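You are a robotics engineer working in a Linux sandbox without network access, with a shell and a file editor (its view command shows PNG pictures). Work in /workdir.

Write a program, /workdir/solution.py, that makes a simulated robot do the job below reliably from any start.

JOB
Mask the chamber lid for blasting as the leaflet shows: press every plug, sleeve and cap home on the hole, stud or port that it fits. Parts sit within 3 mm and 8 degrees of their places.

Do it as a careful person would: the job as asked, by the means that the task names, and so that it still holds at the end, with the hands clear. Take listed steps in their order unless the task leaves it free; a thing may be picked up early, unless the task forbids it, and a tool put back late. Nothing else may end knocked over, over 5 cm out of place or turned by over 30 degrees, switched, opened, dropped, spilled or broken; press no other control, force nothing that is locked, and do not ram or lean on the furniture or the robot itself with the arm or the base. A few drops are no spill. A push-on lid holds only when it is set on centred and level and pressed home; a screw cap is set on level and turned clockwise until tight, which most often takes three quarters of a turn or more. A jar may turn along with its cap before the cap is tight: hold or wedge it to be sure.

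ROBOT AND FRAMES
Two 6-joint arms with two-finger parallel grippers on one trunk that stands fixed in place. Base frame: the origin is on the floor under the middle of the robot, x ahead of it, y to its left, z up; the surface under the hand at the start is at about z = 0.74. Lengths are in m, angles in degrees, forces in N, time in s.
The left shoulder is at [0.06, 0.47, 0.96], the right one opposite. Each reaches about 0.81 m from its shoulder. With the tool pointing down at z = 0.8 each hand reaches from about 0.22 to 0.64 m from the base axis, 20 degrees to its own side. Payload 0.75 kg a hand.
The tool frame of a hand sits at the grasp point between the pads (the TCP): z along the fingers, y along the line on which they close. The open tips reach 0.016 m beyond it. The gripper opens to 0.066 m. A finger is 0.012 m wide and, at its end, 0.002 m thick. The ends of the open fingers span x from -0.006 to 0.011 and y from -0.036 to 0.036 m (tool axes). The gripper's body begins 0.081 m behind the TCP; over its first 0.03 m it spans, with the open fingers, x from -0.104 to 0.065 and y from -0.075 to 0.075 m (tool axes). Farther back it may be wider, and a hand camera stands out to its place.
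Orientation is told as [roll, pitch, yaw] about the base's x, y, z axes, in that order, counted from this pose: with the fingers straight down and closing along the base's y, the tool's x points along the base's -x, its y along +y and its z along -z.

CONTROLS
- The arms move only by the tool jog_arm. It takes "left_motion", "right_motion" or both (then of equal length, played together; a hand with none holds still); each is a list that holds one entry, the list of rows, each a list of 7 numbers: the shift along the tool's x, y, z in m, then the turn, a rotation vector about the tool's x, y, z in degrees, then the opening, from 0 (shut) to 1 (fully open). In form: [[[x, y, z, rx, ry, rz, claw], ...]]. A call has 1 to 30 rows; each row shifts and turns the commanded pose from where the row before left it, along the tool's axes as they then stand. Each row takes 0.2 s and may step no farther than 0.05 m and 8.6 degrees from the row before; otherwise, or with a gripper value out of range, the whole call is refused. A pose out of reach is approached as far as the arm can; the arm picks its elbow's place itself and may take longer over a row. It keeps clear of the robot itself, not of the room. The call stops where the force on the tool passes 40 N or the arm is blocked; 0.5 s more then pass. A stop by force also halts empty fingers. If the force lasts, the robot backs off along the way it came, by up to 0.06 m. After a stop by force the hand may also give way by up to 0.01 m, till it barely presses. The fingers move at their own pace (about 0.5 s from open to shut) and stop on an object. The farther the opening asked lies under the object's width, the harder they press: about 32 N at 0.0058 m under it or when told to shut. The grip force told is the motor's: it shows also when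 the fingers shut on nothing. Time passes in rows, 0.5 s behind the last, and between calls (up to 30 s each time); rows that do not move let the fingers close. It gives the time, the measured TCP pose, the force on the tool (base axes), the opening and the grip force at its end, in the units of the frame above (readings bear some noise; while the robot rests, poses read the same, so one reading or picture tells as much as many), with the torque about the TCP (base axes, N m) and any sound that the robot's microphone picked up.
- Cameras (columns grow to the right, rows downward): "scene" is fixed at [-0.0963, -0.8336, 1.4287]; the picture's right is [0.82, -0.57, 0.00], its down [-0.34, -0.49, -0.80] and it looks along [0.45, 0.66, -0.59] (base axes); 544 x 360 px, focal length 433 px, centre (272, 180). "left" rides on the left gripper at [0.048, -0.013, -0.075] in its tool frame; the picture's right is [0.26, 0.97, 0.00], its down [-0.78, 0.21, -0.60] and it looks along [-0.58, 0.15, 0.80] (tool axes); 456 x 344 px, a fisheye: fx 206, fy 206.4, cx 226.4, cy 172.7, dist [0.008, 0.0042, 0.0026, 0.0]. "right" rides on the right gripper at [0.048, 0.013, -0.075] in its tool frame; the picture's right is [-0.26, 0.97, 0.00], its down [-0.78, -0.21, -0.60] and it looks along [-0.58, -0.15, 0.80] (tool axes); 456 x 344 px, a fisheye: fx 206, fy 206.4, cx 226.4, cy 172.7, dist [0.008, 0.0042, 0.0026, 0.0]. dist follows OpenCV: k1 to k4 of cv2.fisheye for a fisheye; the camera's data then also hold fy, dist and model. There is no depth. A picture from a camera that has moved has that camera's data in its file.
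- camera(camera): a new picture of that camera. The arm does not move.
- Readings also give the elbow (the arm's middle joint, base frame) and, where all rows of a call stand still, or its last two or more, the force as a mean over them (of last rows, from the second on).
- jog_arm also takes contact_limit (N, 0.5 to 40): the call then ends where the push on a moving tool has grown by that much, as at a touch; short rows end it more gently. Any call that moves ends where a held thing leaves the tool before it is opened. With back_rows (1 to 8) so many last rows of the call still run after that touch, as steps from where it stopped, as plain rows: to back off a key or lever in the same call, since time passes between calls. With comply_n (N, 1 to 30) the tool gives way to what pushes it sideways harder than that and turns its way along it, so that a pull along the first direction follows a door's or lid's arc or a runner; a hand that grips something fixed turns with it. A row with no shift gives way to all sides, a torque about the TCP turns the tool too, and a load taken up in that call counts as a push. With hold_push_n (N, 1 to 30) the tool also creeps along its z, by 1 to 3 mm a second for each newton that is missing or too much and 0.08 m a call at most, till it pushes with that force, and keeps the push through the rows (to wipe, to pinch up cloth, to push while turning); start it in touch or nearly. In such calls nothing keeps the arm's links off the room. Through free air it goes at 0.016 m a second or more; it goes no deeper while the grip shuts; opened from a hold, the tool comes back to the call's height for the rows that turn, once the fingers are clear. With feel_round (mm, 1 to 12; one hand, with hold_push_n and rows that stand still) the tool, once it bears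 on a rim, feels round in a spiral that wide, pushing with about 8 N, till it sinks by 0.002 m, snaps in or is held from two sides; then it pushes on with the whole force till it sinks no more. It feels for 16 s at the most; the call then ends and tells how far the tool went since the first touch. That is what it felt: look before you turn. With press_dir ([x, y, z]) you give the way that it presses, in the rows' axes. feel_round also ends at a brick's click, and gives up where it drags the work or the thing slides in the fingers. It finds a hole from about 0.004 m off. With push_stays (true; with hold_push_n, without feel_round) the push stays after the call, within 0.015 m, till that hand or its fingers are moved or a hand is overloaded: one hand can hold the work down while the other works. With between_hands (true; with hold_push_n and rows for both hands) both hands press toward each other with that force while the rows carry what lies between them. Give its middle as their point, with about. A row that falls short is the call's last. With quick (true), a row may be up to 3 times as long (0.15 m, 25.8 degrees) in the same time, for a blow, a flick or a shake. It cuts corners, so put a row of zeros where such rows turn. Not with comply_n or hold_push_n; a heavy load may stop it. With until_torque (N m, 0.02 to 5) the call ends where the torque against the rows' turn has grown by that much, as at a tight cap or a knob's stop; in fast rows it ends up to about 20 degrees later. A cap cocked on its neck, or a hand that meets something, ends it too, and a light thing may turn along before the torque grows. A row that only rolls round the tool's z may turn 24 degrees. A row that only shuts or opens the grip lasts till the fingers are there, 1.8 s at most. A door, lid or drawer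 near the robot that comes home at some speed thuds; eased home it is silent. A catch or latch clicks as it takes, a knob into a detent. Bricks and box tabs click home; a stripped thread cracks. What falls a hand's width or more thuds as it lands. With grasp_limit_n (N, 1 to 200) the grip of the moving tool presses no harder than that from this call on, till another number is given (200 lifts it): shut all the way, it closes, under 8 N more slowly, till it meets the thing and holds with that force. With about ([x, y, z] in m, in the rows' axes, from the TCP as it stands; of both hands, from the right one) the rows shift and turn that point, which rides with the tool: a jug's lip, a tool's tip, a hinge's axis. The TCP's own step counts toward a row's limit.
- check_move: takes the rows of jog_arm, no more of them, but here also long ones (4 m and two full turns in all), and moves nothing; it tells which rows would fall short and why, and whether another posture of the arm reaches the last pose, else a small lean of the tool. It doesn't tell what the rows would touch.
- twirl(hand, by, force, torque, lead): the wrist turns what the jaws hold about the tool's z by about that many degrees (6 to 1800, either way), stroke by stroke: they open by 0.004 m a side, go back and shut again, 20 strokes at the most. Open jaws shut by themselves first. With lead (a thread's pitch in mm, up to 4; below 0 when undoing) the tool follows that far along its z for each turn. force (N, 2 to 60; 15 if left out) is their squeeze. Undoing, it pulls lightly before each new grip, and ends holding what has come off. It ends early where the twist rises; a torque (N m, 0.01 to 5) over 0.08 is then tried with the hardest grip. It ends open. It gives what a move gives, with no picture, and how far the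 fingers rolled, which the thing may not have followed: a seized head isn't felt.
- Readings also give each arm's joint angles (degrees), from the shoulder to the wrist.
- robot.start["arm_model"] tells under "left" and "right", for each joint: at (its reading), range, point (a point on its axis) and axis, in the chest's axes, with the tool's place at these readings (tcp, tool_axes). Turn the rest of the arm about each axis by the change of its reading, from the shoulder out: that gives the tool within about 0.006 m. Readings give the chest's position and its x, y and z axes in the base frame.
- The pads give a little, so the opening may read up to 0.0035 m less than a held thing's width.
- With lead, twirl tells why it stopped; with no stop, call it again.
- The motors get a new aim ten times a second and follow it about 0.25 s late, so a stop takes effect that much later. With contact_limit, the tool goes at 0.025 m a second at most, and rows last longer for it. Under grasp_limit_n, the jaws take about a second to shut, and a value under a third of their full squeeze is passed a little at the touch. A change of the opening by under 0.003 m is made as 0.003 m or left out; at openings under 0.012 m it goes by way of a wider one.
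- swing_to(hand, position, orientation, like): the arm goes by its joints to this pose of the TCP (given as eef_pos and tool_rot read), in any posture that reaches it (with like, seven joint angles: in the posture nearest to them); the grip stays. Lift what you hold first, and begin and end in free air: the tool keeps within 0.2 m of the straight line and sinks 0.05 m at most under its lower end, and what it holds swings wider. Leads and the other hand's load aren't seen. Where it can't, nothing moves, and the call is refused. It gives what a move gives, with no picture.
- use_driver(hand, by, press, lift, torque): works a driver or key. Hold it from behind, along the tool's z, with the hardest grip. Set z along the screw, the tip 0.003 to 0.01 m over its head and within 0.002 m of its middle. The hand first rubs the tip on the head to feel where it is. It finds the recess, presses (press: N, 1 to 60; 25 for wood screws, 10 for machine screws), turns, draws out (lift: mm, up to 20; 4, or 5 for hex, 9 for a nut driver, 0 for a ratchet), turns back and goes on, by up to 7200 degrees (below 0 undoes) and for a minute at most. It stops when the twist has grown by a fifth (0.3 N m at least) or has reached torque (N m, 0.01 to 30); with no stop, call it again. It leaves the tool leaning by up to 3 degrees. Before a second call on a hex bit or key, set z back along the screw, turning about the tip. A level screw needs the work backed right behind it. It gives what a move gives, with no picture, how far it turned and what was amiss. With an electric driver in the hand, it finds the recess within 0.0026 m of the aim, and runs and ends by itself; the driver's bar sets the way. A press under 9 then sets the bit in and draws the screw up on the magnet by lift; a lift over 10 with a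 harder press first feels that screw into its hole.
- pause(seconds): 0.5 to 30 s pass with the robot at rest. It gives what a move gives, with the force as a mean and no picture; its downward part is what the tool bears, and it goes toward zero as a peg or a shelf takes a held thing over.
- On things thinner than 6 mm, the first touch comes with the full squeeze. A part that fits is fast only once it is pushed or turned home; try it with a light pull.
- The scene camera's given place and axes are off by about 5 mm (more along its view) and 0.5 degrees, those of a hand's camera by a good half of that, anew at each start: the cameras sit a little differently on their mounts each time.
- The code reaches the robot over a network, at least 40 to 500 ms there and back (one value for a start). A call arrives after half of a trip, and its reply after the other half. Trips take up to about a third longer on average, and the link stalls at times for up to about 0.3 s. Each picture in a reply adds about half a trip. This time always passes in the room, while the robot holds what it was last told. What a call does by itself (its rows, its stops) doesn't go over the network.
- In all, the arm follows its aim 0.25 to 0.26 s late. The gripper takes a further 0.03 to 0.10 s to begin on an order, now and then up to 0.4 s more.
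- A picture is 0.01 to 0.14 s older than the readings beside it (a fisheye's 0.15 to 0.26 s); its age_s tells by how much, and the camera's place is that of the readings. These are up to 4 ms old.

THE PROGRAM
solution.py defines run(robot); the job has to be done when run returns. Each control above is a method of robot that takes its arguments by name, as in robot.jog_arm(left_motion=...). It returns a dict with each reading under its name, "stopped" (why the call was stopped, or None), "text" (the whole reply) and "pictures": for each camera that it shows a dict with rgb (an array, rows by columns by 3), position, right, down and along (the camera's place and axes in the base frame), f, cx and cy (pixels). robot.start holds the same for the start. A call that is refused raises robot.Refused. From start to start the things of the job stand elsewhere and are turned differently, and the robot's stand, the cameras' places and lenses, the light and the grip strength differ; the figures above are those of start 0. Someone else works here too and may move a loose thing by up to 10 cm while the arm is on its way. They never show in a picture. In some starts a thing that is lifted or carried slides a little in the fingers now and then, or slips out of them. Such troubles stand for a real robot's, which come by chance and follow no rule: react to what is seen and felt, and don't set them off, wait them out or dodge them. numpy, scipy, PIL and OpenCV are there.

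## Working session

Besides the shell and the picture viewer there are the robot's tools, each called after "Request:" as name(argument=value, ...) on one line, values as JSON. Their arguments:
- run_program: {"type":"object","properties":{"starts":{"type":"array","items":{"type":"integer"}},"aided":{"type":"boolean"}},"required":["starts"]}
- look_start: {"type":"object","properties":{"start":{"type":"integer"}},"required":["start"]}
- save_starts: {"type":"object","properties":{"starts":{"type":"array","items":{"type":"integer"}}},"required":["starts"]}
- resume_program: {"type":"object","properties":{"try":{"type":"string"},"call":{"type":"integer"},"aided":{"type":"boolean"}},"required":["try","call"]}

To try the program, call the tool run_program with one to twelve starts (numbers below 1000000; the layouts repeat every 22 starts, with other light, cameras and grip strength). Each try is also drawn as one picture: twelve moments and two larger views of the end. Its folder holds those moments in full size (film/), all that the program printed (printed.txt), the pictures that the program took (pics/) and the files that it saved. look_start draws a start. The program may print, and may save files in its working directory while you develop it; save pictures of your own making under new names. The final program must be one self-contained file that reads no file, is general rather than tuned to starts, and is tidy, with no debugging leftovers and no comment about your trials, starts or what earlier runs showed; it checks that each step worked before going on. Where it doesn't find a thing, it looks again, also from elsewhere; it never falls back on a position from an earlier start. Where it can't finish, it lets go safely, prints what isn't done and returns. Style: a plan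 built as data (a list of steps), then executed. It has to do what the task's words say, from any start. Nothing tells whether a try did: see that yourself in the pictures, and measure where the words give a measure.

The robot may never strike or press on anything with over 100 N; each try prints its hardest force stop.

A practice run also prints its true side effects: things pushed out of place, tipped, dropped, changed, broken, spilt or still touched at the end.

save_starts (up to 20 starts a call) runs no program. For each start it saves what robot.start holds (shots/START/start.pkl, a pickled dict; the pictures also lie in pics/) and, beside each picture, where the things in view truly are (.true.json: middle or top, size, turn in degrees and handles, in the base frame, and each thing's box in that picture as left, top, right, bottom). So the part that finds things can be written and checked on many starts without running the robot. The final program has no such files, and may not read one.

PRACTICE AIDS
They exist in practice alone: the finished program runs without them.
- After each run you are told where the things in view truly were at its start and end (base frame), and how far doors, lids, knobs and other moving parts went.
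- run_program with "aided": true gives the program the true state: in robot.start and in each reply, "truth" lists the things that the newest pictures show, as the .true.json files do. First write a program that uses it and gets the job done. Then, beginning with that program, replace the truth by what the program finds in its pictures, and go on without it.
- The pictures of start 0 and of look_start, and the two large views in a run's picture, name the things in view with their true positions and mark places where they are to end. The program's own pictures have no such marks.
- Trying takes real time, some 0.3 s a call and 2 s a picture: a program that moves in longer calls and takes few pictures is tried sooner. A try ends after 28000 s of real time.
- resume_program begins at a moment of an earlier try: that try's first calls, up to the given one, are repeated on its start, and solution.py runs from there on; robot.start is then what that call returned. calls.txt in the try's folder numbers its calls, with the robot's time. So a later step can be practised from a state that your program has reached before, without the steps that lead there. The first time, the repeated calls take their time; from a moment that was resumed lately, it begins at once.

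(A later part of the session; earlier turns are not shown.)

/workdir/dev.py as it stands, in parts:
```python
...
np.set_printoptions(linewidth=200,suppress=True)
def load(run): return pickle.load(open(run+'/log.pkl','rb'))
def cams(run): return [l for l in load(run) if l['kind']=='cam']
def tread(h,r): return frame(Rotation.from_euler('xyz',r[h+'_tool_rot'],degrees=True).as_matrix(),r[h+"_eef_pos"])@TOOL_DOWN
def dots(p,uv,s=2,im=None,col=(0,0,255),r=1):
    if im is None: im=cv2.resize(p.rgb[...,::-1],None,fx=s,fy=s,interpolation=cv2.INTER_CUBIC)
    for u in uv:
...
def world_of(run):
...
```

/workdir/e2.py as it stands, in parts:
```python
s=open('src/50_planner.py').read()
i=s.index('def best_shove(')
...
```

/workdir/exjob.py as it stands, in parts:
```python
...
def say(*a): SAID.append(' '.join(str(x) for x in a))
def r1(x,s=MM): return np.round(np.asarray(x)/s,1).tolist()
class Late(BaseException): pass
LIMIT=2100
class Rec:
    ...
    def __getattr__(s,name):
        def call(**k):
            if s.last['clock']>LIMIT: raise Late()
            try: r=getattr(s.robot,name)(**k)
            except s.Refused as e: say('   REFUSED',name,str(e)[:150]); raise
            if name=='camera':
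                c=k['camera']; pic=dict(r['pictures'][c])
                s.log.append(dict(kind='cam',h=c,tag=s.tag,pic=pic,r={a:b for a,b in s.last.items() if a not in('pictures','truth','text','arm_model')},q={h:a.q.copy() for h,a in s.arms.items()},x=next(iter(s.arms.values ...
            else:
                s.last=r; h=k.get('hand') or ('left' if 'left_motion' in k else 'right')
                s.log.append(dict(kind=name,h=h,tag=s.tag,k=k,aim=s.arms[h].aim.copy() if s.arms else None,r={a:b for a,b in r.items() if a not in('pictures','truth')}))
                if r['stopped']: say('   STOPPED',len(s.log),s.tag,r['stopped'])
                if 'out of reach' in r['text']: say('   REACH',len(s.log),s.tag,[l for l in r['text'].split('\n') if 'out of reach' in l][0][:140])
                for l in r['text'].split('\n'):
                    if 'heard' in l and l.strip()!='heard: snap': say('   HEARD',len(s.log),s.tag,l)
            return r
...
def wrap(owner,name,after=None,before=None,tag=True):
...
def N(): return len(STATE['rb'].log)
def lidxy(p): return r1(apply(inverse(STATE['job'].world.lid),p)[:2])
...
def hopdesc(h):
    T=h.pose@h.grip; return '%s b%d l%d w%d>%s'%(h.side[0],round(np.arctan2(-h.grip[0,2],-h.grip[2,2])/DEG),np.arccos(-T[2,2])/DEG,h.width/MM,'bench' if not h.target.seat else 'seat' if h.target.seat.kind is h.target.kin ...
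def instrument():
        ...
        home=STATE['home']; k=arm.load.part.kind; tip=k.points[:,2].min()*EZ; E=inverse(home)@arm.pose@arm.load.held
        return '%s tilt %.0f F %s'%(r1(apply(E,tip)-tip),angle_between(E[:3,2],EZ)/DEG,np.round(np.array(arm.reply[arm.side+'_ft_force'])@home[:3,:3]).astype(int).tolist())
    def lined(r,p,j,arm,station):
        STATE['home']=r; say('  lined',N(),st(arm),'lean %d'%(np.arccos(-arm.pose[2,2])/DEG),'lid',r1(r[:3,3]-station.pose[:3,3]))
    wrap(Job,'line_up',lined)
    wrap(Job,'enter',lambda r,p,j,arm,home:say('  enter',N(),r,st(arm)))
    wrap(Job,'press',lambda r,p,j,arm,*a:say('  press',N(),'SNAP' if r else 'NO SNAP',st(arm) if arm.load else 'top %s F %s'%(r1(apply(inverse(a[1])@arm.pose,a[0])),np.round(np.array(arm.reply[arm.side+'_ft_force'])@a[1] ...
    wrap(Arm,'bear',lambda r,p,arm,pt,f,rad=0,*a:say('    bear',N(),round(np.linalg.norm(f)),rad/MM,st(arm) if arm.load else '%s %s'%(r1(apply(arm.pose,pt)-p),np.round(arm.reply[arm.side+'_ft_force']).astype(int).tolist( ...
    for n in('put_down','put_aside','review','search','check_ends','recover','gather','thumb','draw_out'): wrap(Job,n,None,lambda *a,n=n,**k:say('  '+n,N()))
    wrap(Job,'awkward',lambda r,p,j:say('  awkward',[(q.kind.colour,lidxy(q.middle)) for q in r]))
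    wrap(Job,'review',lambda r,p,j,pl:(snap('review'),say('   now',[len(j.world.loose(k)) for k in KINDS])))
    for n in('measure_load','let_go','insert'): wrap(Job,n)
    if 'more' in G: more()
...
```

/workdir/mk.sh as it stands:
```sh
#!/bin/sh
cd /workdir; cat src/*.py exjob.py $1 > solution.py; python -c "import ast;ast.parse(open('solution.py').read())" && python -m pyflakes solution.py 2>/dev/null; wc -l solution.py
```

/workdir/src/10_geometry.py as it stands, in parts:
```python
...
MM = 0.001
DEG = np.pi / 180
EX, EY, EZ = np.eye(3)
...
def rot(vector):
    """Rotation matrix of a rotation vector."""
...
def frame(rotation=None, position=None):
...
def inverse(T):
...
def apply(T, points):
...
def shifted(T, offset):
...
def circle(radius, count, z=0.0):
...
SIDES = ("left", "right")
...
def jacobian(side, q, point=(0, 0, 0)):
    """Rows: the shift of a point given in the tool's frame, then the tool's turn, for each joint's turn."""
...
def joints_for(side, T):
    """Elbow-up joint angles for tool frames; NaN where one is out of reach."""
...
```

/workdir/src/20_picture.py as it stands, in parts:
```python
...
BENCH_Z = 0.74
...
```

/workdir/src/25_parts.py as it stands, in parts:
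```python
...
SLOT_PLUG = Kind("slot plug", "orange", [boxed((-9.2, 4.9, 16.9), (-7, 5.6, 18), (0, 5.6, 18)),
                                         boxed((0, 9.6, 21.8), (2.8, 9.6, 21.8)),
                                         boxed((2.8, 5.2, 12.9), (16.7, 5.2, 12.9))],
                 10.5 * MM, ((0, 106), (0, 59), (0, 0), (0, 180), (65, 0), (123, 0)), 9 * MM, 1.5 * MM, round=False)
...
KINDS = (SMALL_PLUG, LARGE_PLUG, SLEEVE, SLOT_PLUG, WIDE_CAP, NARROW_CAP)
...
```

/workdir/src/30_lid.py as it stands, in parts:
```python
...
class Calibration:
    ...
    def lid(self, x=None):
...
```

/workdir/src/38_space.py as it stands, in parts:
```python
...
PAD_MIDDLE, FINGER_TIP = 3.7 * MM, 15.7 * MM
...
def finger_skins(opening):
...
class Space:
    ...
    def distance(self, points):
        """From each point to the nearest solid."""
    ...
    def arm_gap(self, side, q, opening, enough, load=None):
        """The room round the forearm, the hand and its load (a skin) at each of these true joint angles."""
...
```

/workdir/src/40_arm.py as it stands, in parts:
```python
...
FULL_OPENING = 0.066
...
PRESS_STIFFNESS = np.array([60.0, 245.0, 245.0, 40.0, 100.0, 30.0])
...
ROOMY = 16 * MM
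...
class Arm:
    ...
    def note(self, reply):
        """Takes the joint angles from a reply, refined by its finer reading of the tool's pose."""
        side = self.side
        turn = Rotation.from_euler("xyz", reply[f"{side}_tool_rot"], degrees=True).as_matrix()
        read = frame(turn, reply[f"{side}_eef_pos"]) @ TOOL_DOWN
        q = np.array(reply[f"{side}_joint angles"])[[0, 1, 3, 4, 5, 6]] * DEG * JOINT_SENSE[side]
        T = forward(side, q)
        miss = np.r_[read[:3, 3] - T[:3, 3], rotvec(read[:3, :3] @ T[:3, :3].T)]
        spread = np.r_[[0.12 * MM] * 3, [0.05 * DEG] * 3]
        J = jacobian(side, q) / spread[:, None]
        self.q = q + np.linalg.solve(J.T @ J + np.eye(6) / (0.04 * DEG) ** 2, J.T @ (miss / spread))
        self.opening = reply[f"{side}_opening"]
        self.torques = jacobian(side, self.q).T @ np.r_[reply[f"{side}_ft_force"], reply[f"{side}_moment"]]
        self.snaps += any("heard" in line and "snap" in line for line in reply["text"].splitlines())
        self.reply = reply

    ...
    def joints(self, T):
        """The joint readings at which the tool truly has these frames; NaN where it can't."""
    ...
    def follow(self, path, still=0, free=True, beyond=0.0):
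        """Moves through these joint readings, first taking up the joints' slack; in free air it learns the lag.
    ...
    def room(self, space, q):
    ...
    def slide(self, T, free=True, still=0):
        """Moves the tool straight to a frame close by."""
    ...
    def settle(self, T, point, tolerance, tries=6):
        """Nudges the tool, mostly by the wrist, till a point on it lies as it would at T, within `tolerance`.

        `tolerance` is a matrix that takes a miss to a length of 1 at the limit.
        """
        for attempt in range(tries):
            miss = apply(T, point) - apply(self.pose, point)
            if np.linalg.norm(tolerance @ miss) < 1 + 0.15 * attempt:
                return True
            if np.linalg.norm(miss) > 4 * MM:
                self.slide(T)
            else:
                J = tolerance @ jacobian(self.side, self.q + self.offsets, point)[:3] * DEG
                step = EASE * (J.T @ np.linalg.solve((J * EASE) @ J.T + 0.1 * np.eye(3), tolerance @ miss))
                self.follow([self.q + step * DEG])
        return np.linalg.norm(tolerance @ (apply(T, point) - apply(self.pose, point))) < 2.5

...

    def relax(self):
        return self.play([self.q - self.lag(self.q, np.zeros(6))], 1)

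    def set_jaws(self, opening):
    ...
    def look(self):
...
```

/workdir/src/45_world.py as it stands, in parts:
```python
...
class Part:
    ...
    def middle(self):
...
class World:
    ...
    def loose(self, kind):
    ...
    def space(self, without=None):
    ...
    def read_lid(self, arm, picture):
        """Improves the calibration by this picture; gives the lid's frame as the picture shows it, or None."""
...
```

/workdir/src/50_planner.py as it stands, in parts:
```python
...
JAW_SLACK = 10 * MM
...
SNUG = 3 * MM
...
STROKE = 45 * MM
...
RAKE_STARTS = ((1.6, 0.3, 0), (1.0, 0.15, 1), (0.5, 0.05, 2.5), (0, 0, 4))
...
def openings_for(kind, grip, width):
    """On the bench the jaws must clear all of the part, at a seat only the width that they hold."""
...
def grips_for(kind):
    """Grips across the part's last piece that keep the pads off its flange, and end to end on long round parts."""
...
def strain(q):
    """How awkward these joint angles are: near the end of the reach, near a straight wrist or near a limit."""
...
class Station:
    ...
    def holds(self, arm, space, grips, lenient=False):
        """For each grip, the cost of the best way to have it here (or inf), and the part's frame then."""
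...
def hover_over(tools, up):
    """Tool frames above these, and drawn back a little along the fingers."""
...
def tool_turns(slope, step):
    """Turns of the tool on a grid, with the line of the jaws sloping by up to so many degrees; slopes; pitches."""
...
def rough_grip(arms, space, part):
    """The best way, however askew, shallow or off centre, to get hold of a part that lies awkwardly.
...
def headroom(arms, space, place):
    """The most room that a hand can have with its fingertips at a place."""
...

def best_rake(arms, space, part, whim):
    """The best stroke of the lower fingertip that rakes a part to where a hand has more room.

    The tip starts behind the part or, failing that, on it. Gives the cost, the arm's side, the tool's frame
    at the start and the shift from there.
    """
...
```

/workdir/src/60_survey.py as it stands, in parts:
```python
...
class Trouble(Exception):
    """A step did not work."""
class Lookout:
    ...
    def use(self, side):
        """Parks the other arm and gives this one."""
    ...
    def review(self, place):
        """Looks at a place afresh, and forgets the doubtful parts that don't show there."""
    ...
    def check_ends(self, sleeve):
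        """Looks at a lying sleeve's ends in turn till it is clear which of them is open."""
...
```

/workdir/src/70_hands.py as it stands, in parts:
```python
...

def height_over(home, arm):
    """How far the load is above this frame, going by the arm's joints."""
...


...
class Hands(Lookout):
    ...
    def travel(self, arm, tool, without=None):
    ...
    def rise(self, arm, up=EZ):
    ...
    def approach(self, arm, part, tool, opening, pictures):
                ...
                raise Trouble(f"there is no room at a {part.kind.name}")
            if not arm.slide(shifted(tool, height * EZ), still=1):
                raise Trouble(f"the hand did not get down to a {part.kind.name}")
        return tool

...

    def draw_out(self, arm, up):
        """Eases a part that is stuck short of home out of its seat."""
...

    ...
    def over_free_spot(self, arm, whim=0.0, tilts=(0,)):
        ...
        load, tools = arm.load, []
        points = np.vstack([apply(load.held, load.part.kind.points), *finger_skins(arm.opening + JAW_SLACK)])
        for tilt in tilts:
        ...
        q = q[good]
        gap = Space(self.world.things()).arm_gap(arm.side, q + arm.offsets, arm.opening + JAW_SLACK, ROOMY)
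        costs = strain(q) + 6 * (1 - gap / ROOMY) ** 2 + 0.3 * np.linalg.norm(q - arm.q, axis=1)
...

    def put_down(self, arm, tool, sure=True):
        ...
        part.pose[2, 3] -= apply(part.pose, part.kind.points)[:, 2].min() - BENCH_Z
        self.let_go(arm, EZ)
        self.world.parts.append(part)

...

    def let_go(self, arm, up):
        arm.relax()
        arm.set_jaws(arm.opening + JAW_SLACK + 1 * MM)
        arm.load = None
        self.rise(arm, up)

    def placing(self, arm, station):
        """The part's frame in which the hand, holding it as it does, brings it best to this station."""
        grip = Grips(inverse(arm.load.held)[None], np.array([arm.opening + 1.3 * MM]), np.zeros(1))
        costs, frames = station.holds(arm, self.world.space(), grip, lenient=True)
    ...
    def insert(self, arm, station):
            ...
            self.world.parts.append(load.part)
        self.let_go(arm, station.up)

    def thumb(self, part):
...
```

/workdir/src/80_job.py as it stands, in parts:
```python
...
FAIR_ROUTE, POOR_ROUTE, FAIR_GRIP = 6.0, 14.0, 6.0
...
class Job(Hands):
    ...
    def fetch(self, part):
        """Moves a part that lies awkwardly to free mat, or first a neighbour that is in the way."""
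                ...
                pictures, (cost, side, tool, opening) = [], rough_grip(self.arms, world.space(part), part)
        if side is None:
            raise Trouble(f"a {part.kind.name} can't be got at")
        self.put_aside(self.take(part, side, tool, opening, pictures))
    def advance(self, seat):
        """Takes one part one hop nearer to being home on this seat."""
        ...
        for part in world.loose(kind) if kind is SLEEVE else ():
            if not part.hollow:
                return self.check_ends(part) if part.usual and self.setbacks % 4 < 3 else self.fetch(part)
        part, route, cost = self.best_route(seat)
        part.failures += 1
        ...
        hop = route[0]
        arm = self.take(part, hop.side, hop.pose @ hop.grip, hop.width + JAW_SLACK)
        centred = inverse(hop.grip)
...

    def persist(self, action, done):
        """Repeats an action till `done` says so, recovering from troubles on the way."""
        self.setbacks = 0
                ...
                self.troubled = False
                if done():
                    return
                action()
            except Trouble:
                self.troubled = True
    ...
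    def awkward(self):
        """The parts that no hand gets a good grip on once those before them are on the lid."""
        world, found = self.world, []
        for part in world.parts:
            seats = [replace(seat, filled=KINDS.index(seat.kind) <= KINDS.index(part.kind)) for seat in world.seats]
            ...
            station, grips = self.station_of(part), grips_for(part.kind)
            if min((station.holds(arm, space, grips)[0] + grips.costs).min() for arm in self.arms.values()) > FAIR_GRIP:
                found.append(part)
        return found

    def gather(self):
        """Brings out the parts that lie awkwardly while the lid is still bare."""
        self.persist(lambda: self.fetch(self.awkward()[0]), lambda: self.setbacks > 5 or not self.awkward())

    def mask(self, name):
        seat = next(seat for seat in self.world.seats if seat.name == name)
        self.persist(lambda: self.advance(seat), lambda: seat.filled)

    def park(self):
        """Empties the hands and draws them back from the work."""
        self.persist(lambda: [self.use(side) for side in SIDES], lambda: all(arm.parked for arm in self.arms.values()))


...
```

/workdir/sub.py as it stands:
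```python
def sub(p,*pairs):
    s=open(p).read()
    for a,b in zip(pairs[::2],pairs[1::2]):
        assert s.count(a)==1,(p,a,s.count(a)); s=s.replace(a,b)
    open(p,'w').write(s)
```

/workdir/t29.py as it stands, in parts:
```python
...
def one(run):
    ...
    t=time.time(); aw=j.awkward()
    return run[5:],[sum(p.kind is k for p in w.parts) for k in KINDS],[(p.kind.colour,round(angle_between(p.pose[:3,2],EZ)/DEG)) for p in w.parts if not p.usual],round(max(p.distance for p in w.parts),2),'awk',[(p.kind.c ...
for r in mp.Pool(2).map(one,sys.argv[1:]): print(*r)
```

```bash
cd /workdir && cat > e3.py <<'E'
from sub import sub
s=open('src/50_planner.py').read()
i=s.index('def best_rake(')
s=s[:i]+'''def thread_through(arm, space, toe, turn, places):
    """Tool frames that take a point of the tool through these places, swaying to keep clear, and the room at each."""
    sways = np.array([frame(rot(np.array(sway) * DEG)) for sway in itertools.product((0, -2, 2, -4, 4), repeat=3)])
    for place in places:
        tools = shifted(sways @ turn @ frame(None, -toe), place)
        q = arm.joints(tools)
        good = np.flatnonzero(abs(arm.joints(hover_over(tools, EZ)) - q).max(1) < 45 * DEG)
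        gaps = space.arm_gap(arm.side, q[good] + arm.offsets, FULL_OPENING, SNUG)
        if not len(good) or gaps.max() < -3 * MM:
            return
        best = np.argmax(gaps - 0.3 * MM * strain(q[good]) - 3 * MM * abs(sways[good] - np.eye(4)).sum((1, 2)))
        turn = frame(tools[good[best], :3, :3])
        yield tools[good[best]], gaps[best]


def best_rake(arms, space, part, whim):
    """The best stroke of one fingertip that rakes a part to where a hand has more room.

    The tip starts behind the part or, failing that, on it. Gives the cost, the arm's side and the tool's frames.
    """
    options, points = [(np.inf, None, None)], apply(part.pose, part.kind.points) - part.middle
    tall, turns = np.ptp(points[:, 2]), tool_turns(54, 1)[0]
    top = np.r_[part.middle[:2], BENCH_Z + 0.92 * tall]
    ways = [way for way in circle(1, 16) if space.distance(top + points + 0.6 * STROKE * way).min() > 0]
    lacks = [(6 * MM - headroom(arms, space, part.middle + STROKE * way + 2 * MM * EZ)) / (2.5 * MM) for way in ways]
    goals = sorted(zip(lacks, ways), key=lambda goal: goal[0])[:4]
    for (side, arm), sense in itertools.product(arms.items(), (1, -1)):
        toe = np.array([PAD_MIDDLE, sense * (FULL_OPENING / 2 + MM), FINGER_TIP])
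        tools = shifted(turns @ frame(None, -toe), top)[sense * turns[:, 2, 1] < -0.2]
        q = arm.joints(tools)
        good = np.flatnonzero(np.isfinite(q[:, 0]))
        roomiest = good[np.argsort(-space.arm_gap(side, q[good] + arm.offsets, FULL_OPENING, ROOMY))[:20:7]]
        for (lack, way), (back, down, cost), k in itertools.product(goals, RAKE_STARTS, roomiest):
            if lack + cost < min(option[0] for option in options):
                start = top - back * (-points @ way).max() * way - down * tall * EZ
                places = start + np.outer(np.linspace(0, STROKE, 8), way)
                stroke = list(thread_through(arm, space, toe, frame(tools[k, :3, :3]), places))
                if len(stroke) > 3:
                    frames, gaps = zip(*stroke)
                    cost += lack + len(places) - len(stroke) + 0.5 * (1 - min(gaps) / SNUG) ** 2 + whim()
                    print('   ',side,sense,np.round(way[:2],1),back,'lack %.1f total %.1f'%(lack,cost),np.round(np.array(gaps)/MM))
                    options.append((cost, side, np.array(frames)))
    return min(options, key=lambda option: option[0])
'''
open('src/50_planner.py','w').write(s)
E
python e3.py; cat > t32.py <<'E'
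from dev import *
class FA(Arm):
    def __init__(s,side,cal): s.side,s.calibration=side,cal
for run,col,X in (('runs/022_start11','blue',114),('runs/022_start18','yellow',138),('runs/022_start19','blue',99),('runs/021_start10','blue',117)):
    w=world_of(run); W=w.lid; arms={h:FA(h,w.calibration) for h in SIDES}
    p=[p for p in w.parts if p.kind.colour==col and abs(apply(inverse(W),p.middle)[0]/MM-X)<3][0]; t=time.time()
    c,s,T=best_rake(arms,w.space(p),p,lambda:0)
    print(run,'%.1f'%c,s,s and (np.round((T[-1]-T[0])[:3,3]/MM),['lean %d slope %d pitch %d'%(np.arccos(-t[2,2])/DEG,np.arcsin(t[2,1])/DEG,np.arcsin(t[2,0])/DEG) for t in T[[0,-1]]]),'%.0fs'%(time.time()-t))
E
python t32.py
```

```text
    left 1 [0. 1.] 1.0 lack 1.1 total 3.1 [-1.  2.  2.  3.  3.  3.  3.  3.]
    left 1 [0.4 0.9] 1.0 lack 1.4 total 2.9 [0. 3. 3. 3. 3. 3. 3. 3.]
    left 1 [0.4 0.9] 1.0 lack 1.4 total 3.0 [-0.  1.  3.  3.  3.  3.  3.  3.]
    left 1 [0.4 0.9] 1.0 lack 1.4 total 3.2 [-1.  3.  3.  3.  3.  3.  3.  3.]
    right 1 [0. 1.] 1.6 lack 1.1 total 6.2 [ 1.  1. -0. -1.]
    right 1 [0. 1.] 1.6 lack 1.1 total 6.0 [ 1. -0. -0. -1. -3.]
    right 1 [0. 1.] 1.6 lack 1.1 total 6.2 [ 1.  0. -1. -1.]
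    right 1 [0. 1.] 1.0 lack 1.1 total 7.6 [ 1.  1. -1. -2.]
    right 1 [0. 1.] 1.0 lack 1.1 total 7.3 [-0.  0. -0. -2.]
    right 1 [0. 1.] 1.0 lack 1.1 total 8.0 [ 0.  0. -1. -3.]
    right 1 [0.4 0.9] 1.6 lack 1.4 total 7.4 [-1. -0. -1. -3.]
    right 1 [0.4 0.9] 1.6 lack 1.4 total 6.8 [ 0. -1. -1. -2.]
    right 1 [0.4 0.9] 1.6 lack 1.4 total 7.4 [ 0. -1. -2. -3.]
runs/022_start11 2.9 left (array([24., 35., -2.]), ['lean 49 slope -39 pitch -23', 'lean 41 slope -32 pitch -22']) 5s
    right 1 [-0.4 -0.9] 0.5 lack 0.8 total 3.5 [1. 3. 3. 3. 3. 3. 3. 3.]
    right 1 [-0.4 -0.9] 0.5 lack 0.8 total 3.6 [1. 3. 3. 3. 3. 3. 3. 3.]
    right -1 [-0.4 -0.9] 1.0 lack 0.8 total 2.2 [0. 2. 3. 3. 3. 3. 3. 3.]
runs/022_start18 2.2 right (array([ -7., -37.,  -3.]), ['lean 51 slope 44 pitch -20', 'lean 36 slope 33 pitch -13']) 3s
    left 1 [0.7 0.7] 0.5 lack 0.9 total 4.2 [-1.  3.  3.  3.  3.  3.  3.  3.]
    left 1 [0.7 0.7] 0.5 lack 0.9 total 4.1 [-1.  3.  3.  3.  3.  3.  3.  3.]
    left 1 [0.7 0.7] 0.5 lack 0.9 total 4.2 [-1.  3.  3.  3.  3.  3.  3.  3.]
    left 1 [0.4 0.9] 1.0 lack 1.0 total 3.7 [-2. -0.  2.  3.  3.  3.  3.  3.]
    left 1 [0.4 0.9] 0.5 lack 1.0 total 4.0 [0. 3. 3. 3. 3. 3. 3. 3.]
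    left 1 [0.4 0.9] 0.5 lack 1.0 total 3.8 [1. 3. 3. 3. 3. 3. 3. 3.]
    left 1 [0.4 0.9] 0.5 lack 1.0 total 3.9 [0. 3. 3. 3. 3. 3. 3. 3.]
    left -1 [0.7 0.7] 0.5 lack 0.9 total 5.3 [-3. -1.  1.  1.  2.  3.  3.  3.]
runs/022_start19 3.7 left (array([17., 39., -1.]), ['lean 52 slope -43 pitch -23', 'lean 48 slope -39 pitch -23']) 6s
    left 1 [0.4 0.9] 1.0 lack 0.7 total 3.7 [-3. -0.  2.  3.  3.  3.  3.  3.]
    left 1 [0.4 0.9] 1.0 lack 0.7 total 3.3 [-2. -0.  1.  3.  3.  3.  3.  3.]
    left 1 [0.4 0.9] 1.0 lack 0.7 total 3.1 [-2.  0.  2.  3.  3.  3.  3.  3.]
    left 1 [0. 1.] 1.0 lack 1.1 total 3.9 [-3.  1.  2.  2.  3.  3.  3.  3.]
    left 1 [0. 1.] 1.0 lack 1.1 total 2.6 [-0.  1.  1.  2.  3.  3.  3.  3.]
    left 1 [0. 1.] 1.0 lack 1.1 total 2.8 [-0.  1.  2.  2.  3.  3.  3.  3.]
    left 1 [0.7 0.7] 1.0 lack 1.5 total 4.5 [-3.  0.  3.  3.  3.  3.  3.  3.]
    left 1 [0.7 0.7] 1.0 lack 1.5 total 4.5 [-3. -1.  3.  3.  3.  3.  3.  3.]
    left 1 [-0. -1.] 1.6 lack 2.0 total 4.1 [ 3.  3.  3.  2.  2.  0. -1.]
    left 1 [-0. -1.] 1.6 lack 2.0 total 3.7 [ 3.  3.  2.  2.  1. -0. -1.]
    left 1 [-0. -1.] 1.6 lack 2.0 total 3.7 [ 3.  3.  3.  2.  1. -0. -1.]
    left -1 [0.7 0.7] 1.0 lack 1.5 total 3.2 [-0.  2.  1.  2.  3.  3.  3.  3.]
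    left -1 [0.7 0.7] 1.0 lack 1.5 total 3.7 [-2.  1.  1.  2.  3.  3.  3.  3.]
    left -1 [0.7 0.7] 1.0 lack 1.5 total 3.3 [-1.  1.  2.  2.  3.  3.  3.  3.]
    left -1 [-0. -1.] 1.6 lack 2.0 total 5.2 [3. 3. 3. 3. 1.]
    left -1 [-0. -1.] 1.6 lack 2.0 total 5.2 [3. 3. 3. 3. 1.]
    left -1 [-0. -1.] 1.6 lack 2.0 total 5.3 [3. 3. 3. 3. 1.]
    right -1 [0.4 0.9] 1.0 lack 0.7 total 7.1 [-1.  0. -1. -2.]
    right -1 [0.4 0.9] 1.0 lack 0.7 total 7.4 [ 1. -0. -1. -3.]
    right -1 [0. 1.] 1.6 lack 1.1 total 5.4 [-2. -0. -1. -2. -2.]
    right -1 [0. 1.] 1.0 lack 1.1 total 7.8 [ 1. -0. -1. -3.]
    right -1 [0. 1.] 1.0 lack 1.1 total 7.9 [ 0.  1. -0. -3.]
    right -1 [0. 1.] 1.0 lack 1.1 total 7.5 [ 0.  0. -1. -2.]
    right -1 [0.7 0.7] 1.0 lack 1.5 total 8.2 [-1. -0. -2. -3.]
runs/021_start10 2.6 left (array([ 6., 44.,  1.]), ['lean 56 slope -44 pitch -27', 'lean 51 slope -45 pitch -17']) 6s
```

```bash
cd /workdir && cat > e4.py <<'E'
from sub import sub
sub('src/50_planner.py',
"""                    print('   ',side,sense,np.round(way[:2],1),back,'lack %.1f total %.1f'%(lack,cost),np.round(np.array(gaps)/MM))
""","")
sub('src/40_arm.py',
'''        self.torques = jacobian(side, self.q).T @ np.r_[reply[f"{side}_ft_force"], reply[f"{side}_moment"]]
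''','''        self.force = np.array(reply[f"{side}_ft_force"])
        self.torques = jacobian(side, self.q).T @ np.r_[self.force, reply[f"{side}_moment"]]
''',
'''            if np.linalg.norm(miss) > 4 * MM:
''','''            if np.linalg.norm(self.force) > 15:
                break
            if np.linalg.norm(miss) > 4 * MM:
''',
'''    def relax(self):''','''    def drag(self, tools, weight):
        """Takes the tool through these frames, bearing down with about this force on what it meets."""
        path = joints_for(self.side, tools) - self.offsets
        beyond = -jacobian(self.side, self.q + self.offsets)[2] * weight / PRESS_STIFFNESS
        return self.follow(np.vstack([np.linspace(*pair, 3)[1:] for pair in zip(path, path[1:])]), 1, False, beyond)

    def relax(self):''')
sub('src/70_hands.py',
'''def height_over(''','''def releases(arm):
    """The openings at which an arm leaves its load, on the bench and at a seat."""
    return openings_for(arm.load.part.kind, inverse(arm.load.held), arm.opening + 1.2 * MM)


def height_over(''',
'''            if not arm.slide(shifted(tool, height * EZ), still=1):
                raise''','''            through = arm.slide(shifted(tool, height * EZ), still=1)
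            if not through or (arm.force[2] > 12 and (arm.pose - tool)[2, 3] > height + 4 * MM):
                raise''',
'''    def draw_out(''','''    def rake(self, part, side, tools):
        """Rakes a part along the bench with one fingertip, and looks where it has got to."""
        arm, before = self.use(side), part.middle
        arm.claw = 1.0
        self.travel(arm, hover_over(tools[0], EZ))
        self.world.read_lid(arm, arm.look())
        part.distance = np.inf
        arm.slide(shifted(tools[0], 6 * MM * EZ))
        if arm.slide(tools[0], False, 1):
            arm.drag(tools, 2.5)
        self.rise(arm)
        self.review(before + (tools[-1] - tools[0])[:3, 3] / 2)
        if any(np.linalg.norm(other.middle - before) < 5 * MM for other in self.world.loose(part.kind)):
            raise Trouble(f"a {part.kind.name} did not budge")

    def draw_out(''',
'*finger_skins(arm.opening + JAW_SLACK)])','*finger_skins(releases(arm)[0])])',
'q + arm.offsets, arm.opening + JAW_SLACK, ROOMY)','q + arm.offsets, releases(arm)[0], ROOMY)',
'        self.let_go(arm, EZ)\n','        self.let_go(arm, releases(arm)[0], EZ)\n',
'''    def let_go(self, arm, up):
        arm.relax()
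        arm.set_jaws(arm.opening + JAW_SLACK + 1 * MM)
''','''    def let_go(self, arm, opening, up):
        arm.relax()
        arm.set_jaws(opening)
''',
'np.array([arm.opening + 1.3 * MM])','releases(arm)[None]',
'        self.let_go(arm, station.up)\n','        self.let_go(arm, releases(arm)[1], station.up)\n')
sub('src/80_job.py',
'''        if side is None:
            raise''','''        if cost > FAIR_GRIP and part.middle[2] < BENCH_Z + 0.02 and (side is None or self.setbacks % 3 < 2):
            _, rake_side, tools = best_rake(self.arms, world.space(part), part, lambda: self.setbacks * self.chance.random())
            if rake_side:
                return self.rake(part, rake_side, tools)
        if side is None:
            raise''',
'''            if not part.hollow:
                return self.check_ends(part) if part.usual and self.setbacks % 4 < 3 else self.fetch(part)
''','''            if part.usual and not part.hollow:
                self.check_ends(part)
            if not part.hollow:
                return self.fetch(part)
''',
'hop.width + JAW_SLACK','hop.opening',
'''    def persist(self, action, done):
        """Repeats an action till `done` says so, recovering from troubles on the way."""''',
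'''    def persist(self, action):
        """Repeats an action till it tells that all is done, recovering from troubles on the way."""''',
'''                if done():
                    return
                action()
''','''                if action():
                    return
''',
'''        """The parts that no hand gets a good grip on once those before them are on the lid."""
        world, found = self.world, []
''','''        """A part that no hand gets a good grip on once those before it are on the lid, or None."""
        world = self.world
''',
'''            if min((station.holds(arm, space, grips)[0] + grips.costs).min() for arm in self.arms.values()) > FAIR_GRIP:
                found.append(part)
        return found
''','''            cost = min((station.holds(arm, space, grips)[0] + grips.costs).min() for arm in self.arms.values())
            if cost > FAIR_GRIP and rough_grip(self.arms, space, part)[0] > FAIR_GRIP / 2:
                return part
''',
'''        self.persist(lambda: self.fetch(self.awkward()[0]), lambda: self.setbacks > 5 or not self.awkward())
''','''        self.persist(lambda: self.setbacks > 5 or (part := self.awkward()) is None or self.fetch(part))
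''',
'self.persist(lambda: self.advance(seat), lambda: seat.filled)','self.persist(lambda: seat.filled or self.advance(seat))',
'''        self.persist(lambda: [self.use(side) for side in SIDES], lambda: all(arm.parked for arm in self.arms.values()))
''','''        self.persist(lambda: all(arm.parked for arm in [self.use(side) for side in SIDES]))
''')
sub('exjob.py',"h.width/MM","h.opening/MM",'LIMIT=2100','LIMIT=2600',
"say('  awkward',[(q.kind.colour,lidxy(q.middle)) for q in r]))","say('  awkward',r and (r.kind.colour,lidxy(r.middle))))\n    wrap(G,'best_rake',lambda r,p,*a:say('  best_rake %.1f'%r[0],r[1],r[1] and r1((r[2][-1]-r[2][0])[:3,3])))\n    wrap(Arm,'drag',lambda r,p,arm,*a:say('   drag',N(),p,'>',r1((arm.pose-a[0][-1])[:3,3]),arm.force),lambda arm,*a:(r1((arm.pose-a[0][0])[:3,3]),arm.force))",
"'thumb','draw_out')","'thumb','draw_out','rake')",
"pic=dict(r['pictures'][c])","pic=dict(r['pictures'][c]); pic['rgb']=cv2.imencode('.png',pic['rgb'])[1]")
sub('dev.py',"def load(run): return pickle.load(open(run+'/log.pkl','rb'))","""def load(run):
    L=pickle.load(open(run+'/log.pkl','rb'))
    for l in L:
        if 'pic' in l and l['pic']['rgb'].ndim<3: l['pic']['rgb']=cv2.imdecode(l['pic']['rgb'],1)
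    return L""")
sub('t29.py',"for p in aw]","for p in [aw] if p]")
E
python e4.py && ./mk.sh && cat > t34.py <<'E'
from dev import *
for k in KINDS:
    g=grips_for(k); print(k.name,len(g.costs),np.unique(g.openings,axis=0).tolist())
g=grips_for(SLOT_PLUG); print([(round(np.arctan2(-f[0,2],-f[2,2])/DEG),c) for f,o,c in zip(g.frames,g.openings,g.costs.round(2).tolist()) if o[1]>.03])
E
python t34.py; OMP_NUM_THREADS=1 python t29.py $(ls -d runs/02[012]_*); cat t7.py | head -30
```

```text
2276 solution.py
small plug 85 [[0.022, 0.022], [0.0399, 0.0399]]
large plug 84 [[0.026, 0.026], [0.0399, 0.0399]]
sleeve 126 [[0.0242, 0.0242], [0.0361, 0.0361]]
slot plug 150 [[0.0252, 0.0204], [0.0496, 0.0358]]
wide cap 122 [[0.057, 0.057]]
narrow cap 122 [[0.047, 0.047]]
[(-95, 0.4), (-90, 0.4), (-85, 0.4), (-80, 0.0), (-80, 0.85), (-80, 0.4), (-75, 0.0), (-75, 0.85), (-75, 0.4), (-70, 0.85), (-70, 0.4), (-65, 0.85), (-65, 0.4), (-60, 0.25), (-60, 0.4), (-55, 0.25), (-55, 0.4), (-50, 0.25), (-50, 0.4), (-45, 0.25), (-45, 0.4), (-40, 0.25), (-40, 0.4), (-35, 0.25), (-35, 0.4), (-30, 0.25), (-30, 0.4), (-25, 0.25), (-25, 0.4), (-20, 0.25), (-20, 0.4), (-15, 0.0), (-15, 0.25), (-15, 0.4), (-10, 0.0), (-10, 0.25), (-10, 0.4), (-5, 0.0), (-5, 0.25), (-5, 0.4), (0, 0.0), (0, 0.25), (0, 0.4), (5, 0.25), (5, 0.5), (5, 0.65), (10, 0.25), (10, 0.5), (10, 0.65), (15, 0.25), (15, 0.5), (15, 0.65), (20, 0.5), (20, 0.65), (25, 0.5), (25, 0.65), (30, 0.5), (30, 0.65), (35, 0.5), (35, 0.65), (40, 0.5), (40, 0.65), (45, 0.5), (45, 0.65), (50, 0.5), (50, 0.65), (55, 0.5), (55, 0.65), (60, 0.5), (60, 0.65), (65, 1.1), (65, 0.65), (70, 1.1), (70, 0.65), (75, 1.1), (75, 0.65), (80, 0.65), (85, 0.65), (90, 0.65)]
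020_start14 [4, 3, 2, 1, 2, 2] [] 0.29 awk [('red', 9.1)] 14
020_start4 [4, 3, 2, 1, 2, 2] [] 0.38 awk [] 6
021_start0 [4, 3, 2, 1, 2, 2] [] 0.32 awk [] 14
021_start1 [4, 3, 2, 1, 2, 2] [] 0.35 awk [] 8
021_start10 [4, 3, 2, 1, 2, 2] [] 0.35 awk [('blue', 8.6)] 10
021_start13 [4, 3, 2, 1, 2, 2] [] 0.29 awk [] 4
021_start15 [4, 3, 2, 1, 2, 2] [] 0.32 awk [] 4
021_start16 [4, 3, 2, 1, 2, 2] [] 0.29 awk [] 3
021_start2 [4, 3, 2, 1, 2, 2] [] 0.33 awk [] 4
021_start20 [4, 3, 2, 1, 2, 2] [] 0.25 awk [] 3
021_start3 [4, 3, 2, 1, 2, 2] [] 0.3 awk [] 3
021_start5 [4, 3, 2, 1, 2, 2] [] 0.32 awk [] 3
021_start7 [4, 3, 2, 1, 2, 2] [] 0.3 awk [] 4
021_start8 [4, 3, 2, 1, 2, 2] [] 0.29 awk [('green', 4.1)] 20
022_start11 [4, 3, 2, 1, 2, 2] [] 0.29 awk [('blue', inf)] 17
022_start12 [4, 3, 2, 1, 2, 2] [] 0.28 awk [] 7
022_start17 [4, 3, 2, 1, 2, 2] [] 0.29 awk [] 2
022_start18 [4, 3, 2, 1, 2, 2] [] 0.29 awk [('yellow', inf)] 9
022_start19 [4, 3, 2, 1, 2, 2] [] 0.28 awk [('blue', 10.7)] 22
022_start21 [4, 3, 2, 1, 2, 2] [] 0.27 awk [] 8
022_start6 [4, 3, 2, 1, 2, 2] [] 0.29 awk [] 10
022_start9 [4, 3, 2, 1, 2, 2] [] 0.31 awk [('red', 1.3)] 5
from dev import *
import multiprocessing as mp
class FA(Arm):
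    def __init__(s,side,cal): s.side,s.calibration=side,cal
def spots(solids,lid,n):
    g=np.stack(np.meshgrid(np.arange(-.18,.2,.01),np.arange(-.45,.45,.01)),-1).reshape(-1,2); P=apply(lid,np.c_[g,np.full(len(g),-.03)])
    room=np.minimum(solids.distance(P),.08); r=np.array([np.linalg.norm((P-SHOULDER[h])[:,:2],axis=1) for h in SIDES]); out=[]
    for k in range(n):
        for pen in (abs(r[0]-.42)*.15,abs(r[1]-.42)*.15,np.maximum(r.max(0)-.52,0)*.6):
            sc=room-pen-.03*np.linalg.norm(g,axis=1)
            for o in out: sc[np.linalg.norm((P-o)[:,:2],axis=1)<.06]=-1
            out.append(np.r_[P[sc.argmax(),:2],BENCH_Z])
    return out
def desc(h,arms):
    T=h.pose@h.grip; a=T[:3,2]; ln=np.arccos(-a[2])/DEG; beta=np.arctan2(-h.grip[0,2],-h.grip[2,2])/DEG
    return '%s%s%d(l%d)>%s'%(h.side[0].upper(),'e' if h.width>.025 and h.target.kind in(SMALL_PLUG,LARGE_PLUG,SLEEVE) else 'b',round(beta),round(ln),'st' if not h.target.seat else 'S' if h.target.seat.kind is h.target.kind else 'hole')
def one(run):
    s=int(run.split('start')[1]); w=world_of(run); W=w.lid; arms={h:FA(h,w.calibration) for h in SIDES}; t0=time.time(); out=[]; H=[]
    for seat in w.seats:
        k=seat.kind; c=[p for p in w.parts if p.kind is k]
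        if not c: continue
        p=min(c,key=lambda p:np.linalg.norm(p.middle-(W@seat.home)[:3,3])); w.parts.remove(p); sp=w.space(); sol=Space(w.fixtures()+[x for o in w.parts for x in piece_solids(o.kind,o.pose)])
        start=Station(k,p.pose,skews=(0,) if k in(WIDE_CAP,NARROW_CAP) else (0,-12,12,-24,24)); goal=Station(k,W@seat.home,seat)
        stops=[Station(k,W@x.home,x) for x in w.seats if k is SMALL_PLUG and x.kind is LARGE_PLUG]
        r,c=find_route(arms,sp,start,goal,stops)
        if c>6:
            stops+=[Station(k,k.resting(rest,y*DEG,P)) for P in spots(sol,W,1) for rest in k.rests[:3 if k is SLOT_PLUG else 2 if k is SLEEVE else 1] for y in range(0,360,30 if rest[1] or k is SLOT_PLUG else 360)]
            r,c=find_route(arms,sp,start,goal,stops)
        if c>13:
            m=apply(inverse(W),p.middle); out.append(' '.join(map(str,['  HARD',s,k.colour,seat.name,'%.1f'%c,'at',(m[:2]/MM).round(),'zyaw',round(np.arctan2(p.pose[1,2],p.pose[0,2])/DEG),'r',[round(float(np.linalg.norm((p.middle-SHOULDER[h])[:2])),2) for h in SIDES],'start',[round(float(start.holds(arms[h],sp,grips_for(k))[0].min()),1) for h in SIDES],'goal',[round(float(goal.holds(arms[h],sp,grips_for(k))[0].min()),1) for h in SIDES],'near %.0f'%(sol.distance(apply(p.pose,k.points)).min()/MM),' '.join(desc(h,arms) for h in r)])))
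```

```bash
cd /workdir
rm -rf runs/026_start{111,112,114,115,116,117,118,119,122,123}; nohup sh -c 'for i in $(seq 1 60); do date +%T; free -m | sed -n 2p; ps -eo rss,pcpu,comm --sort=-rss | head -4 | tr "\n" ";"; echo; sleep 30; done' > tmp/mon.txt 2>&1 &
sleep 1
```

```text
(no output)
```

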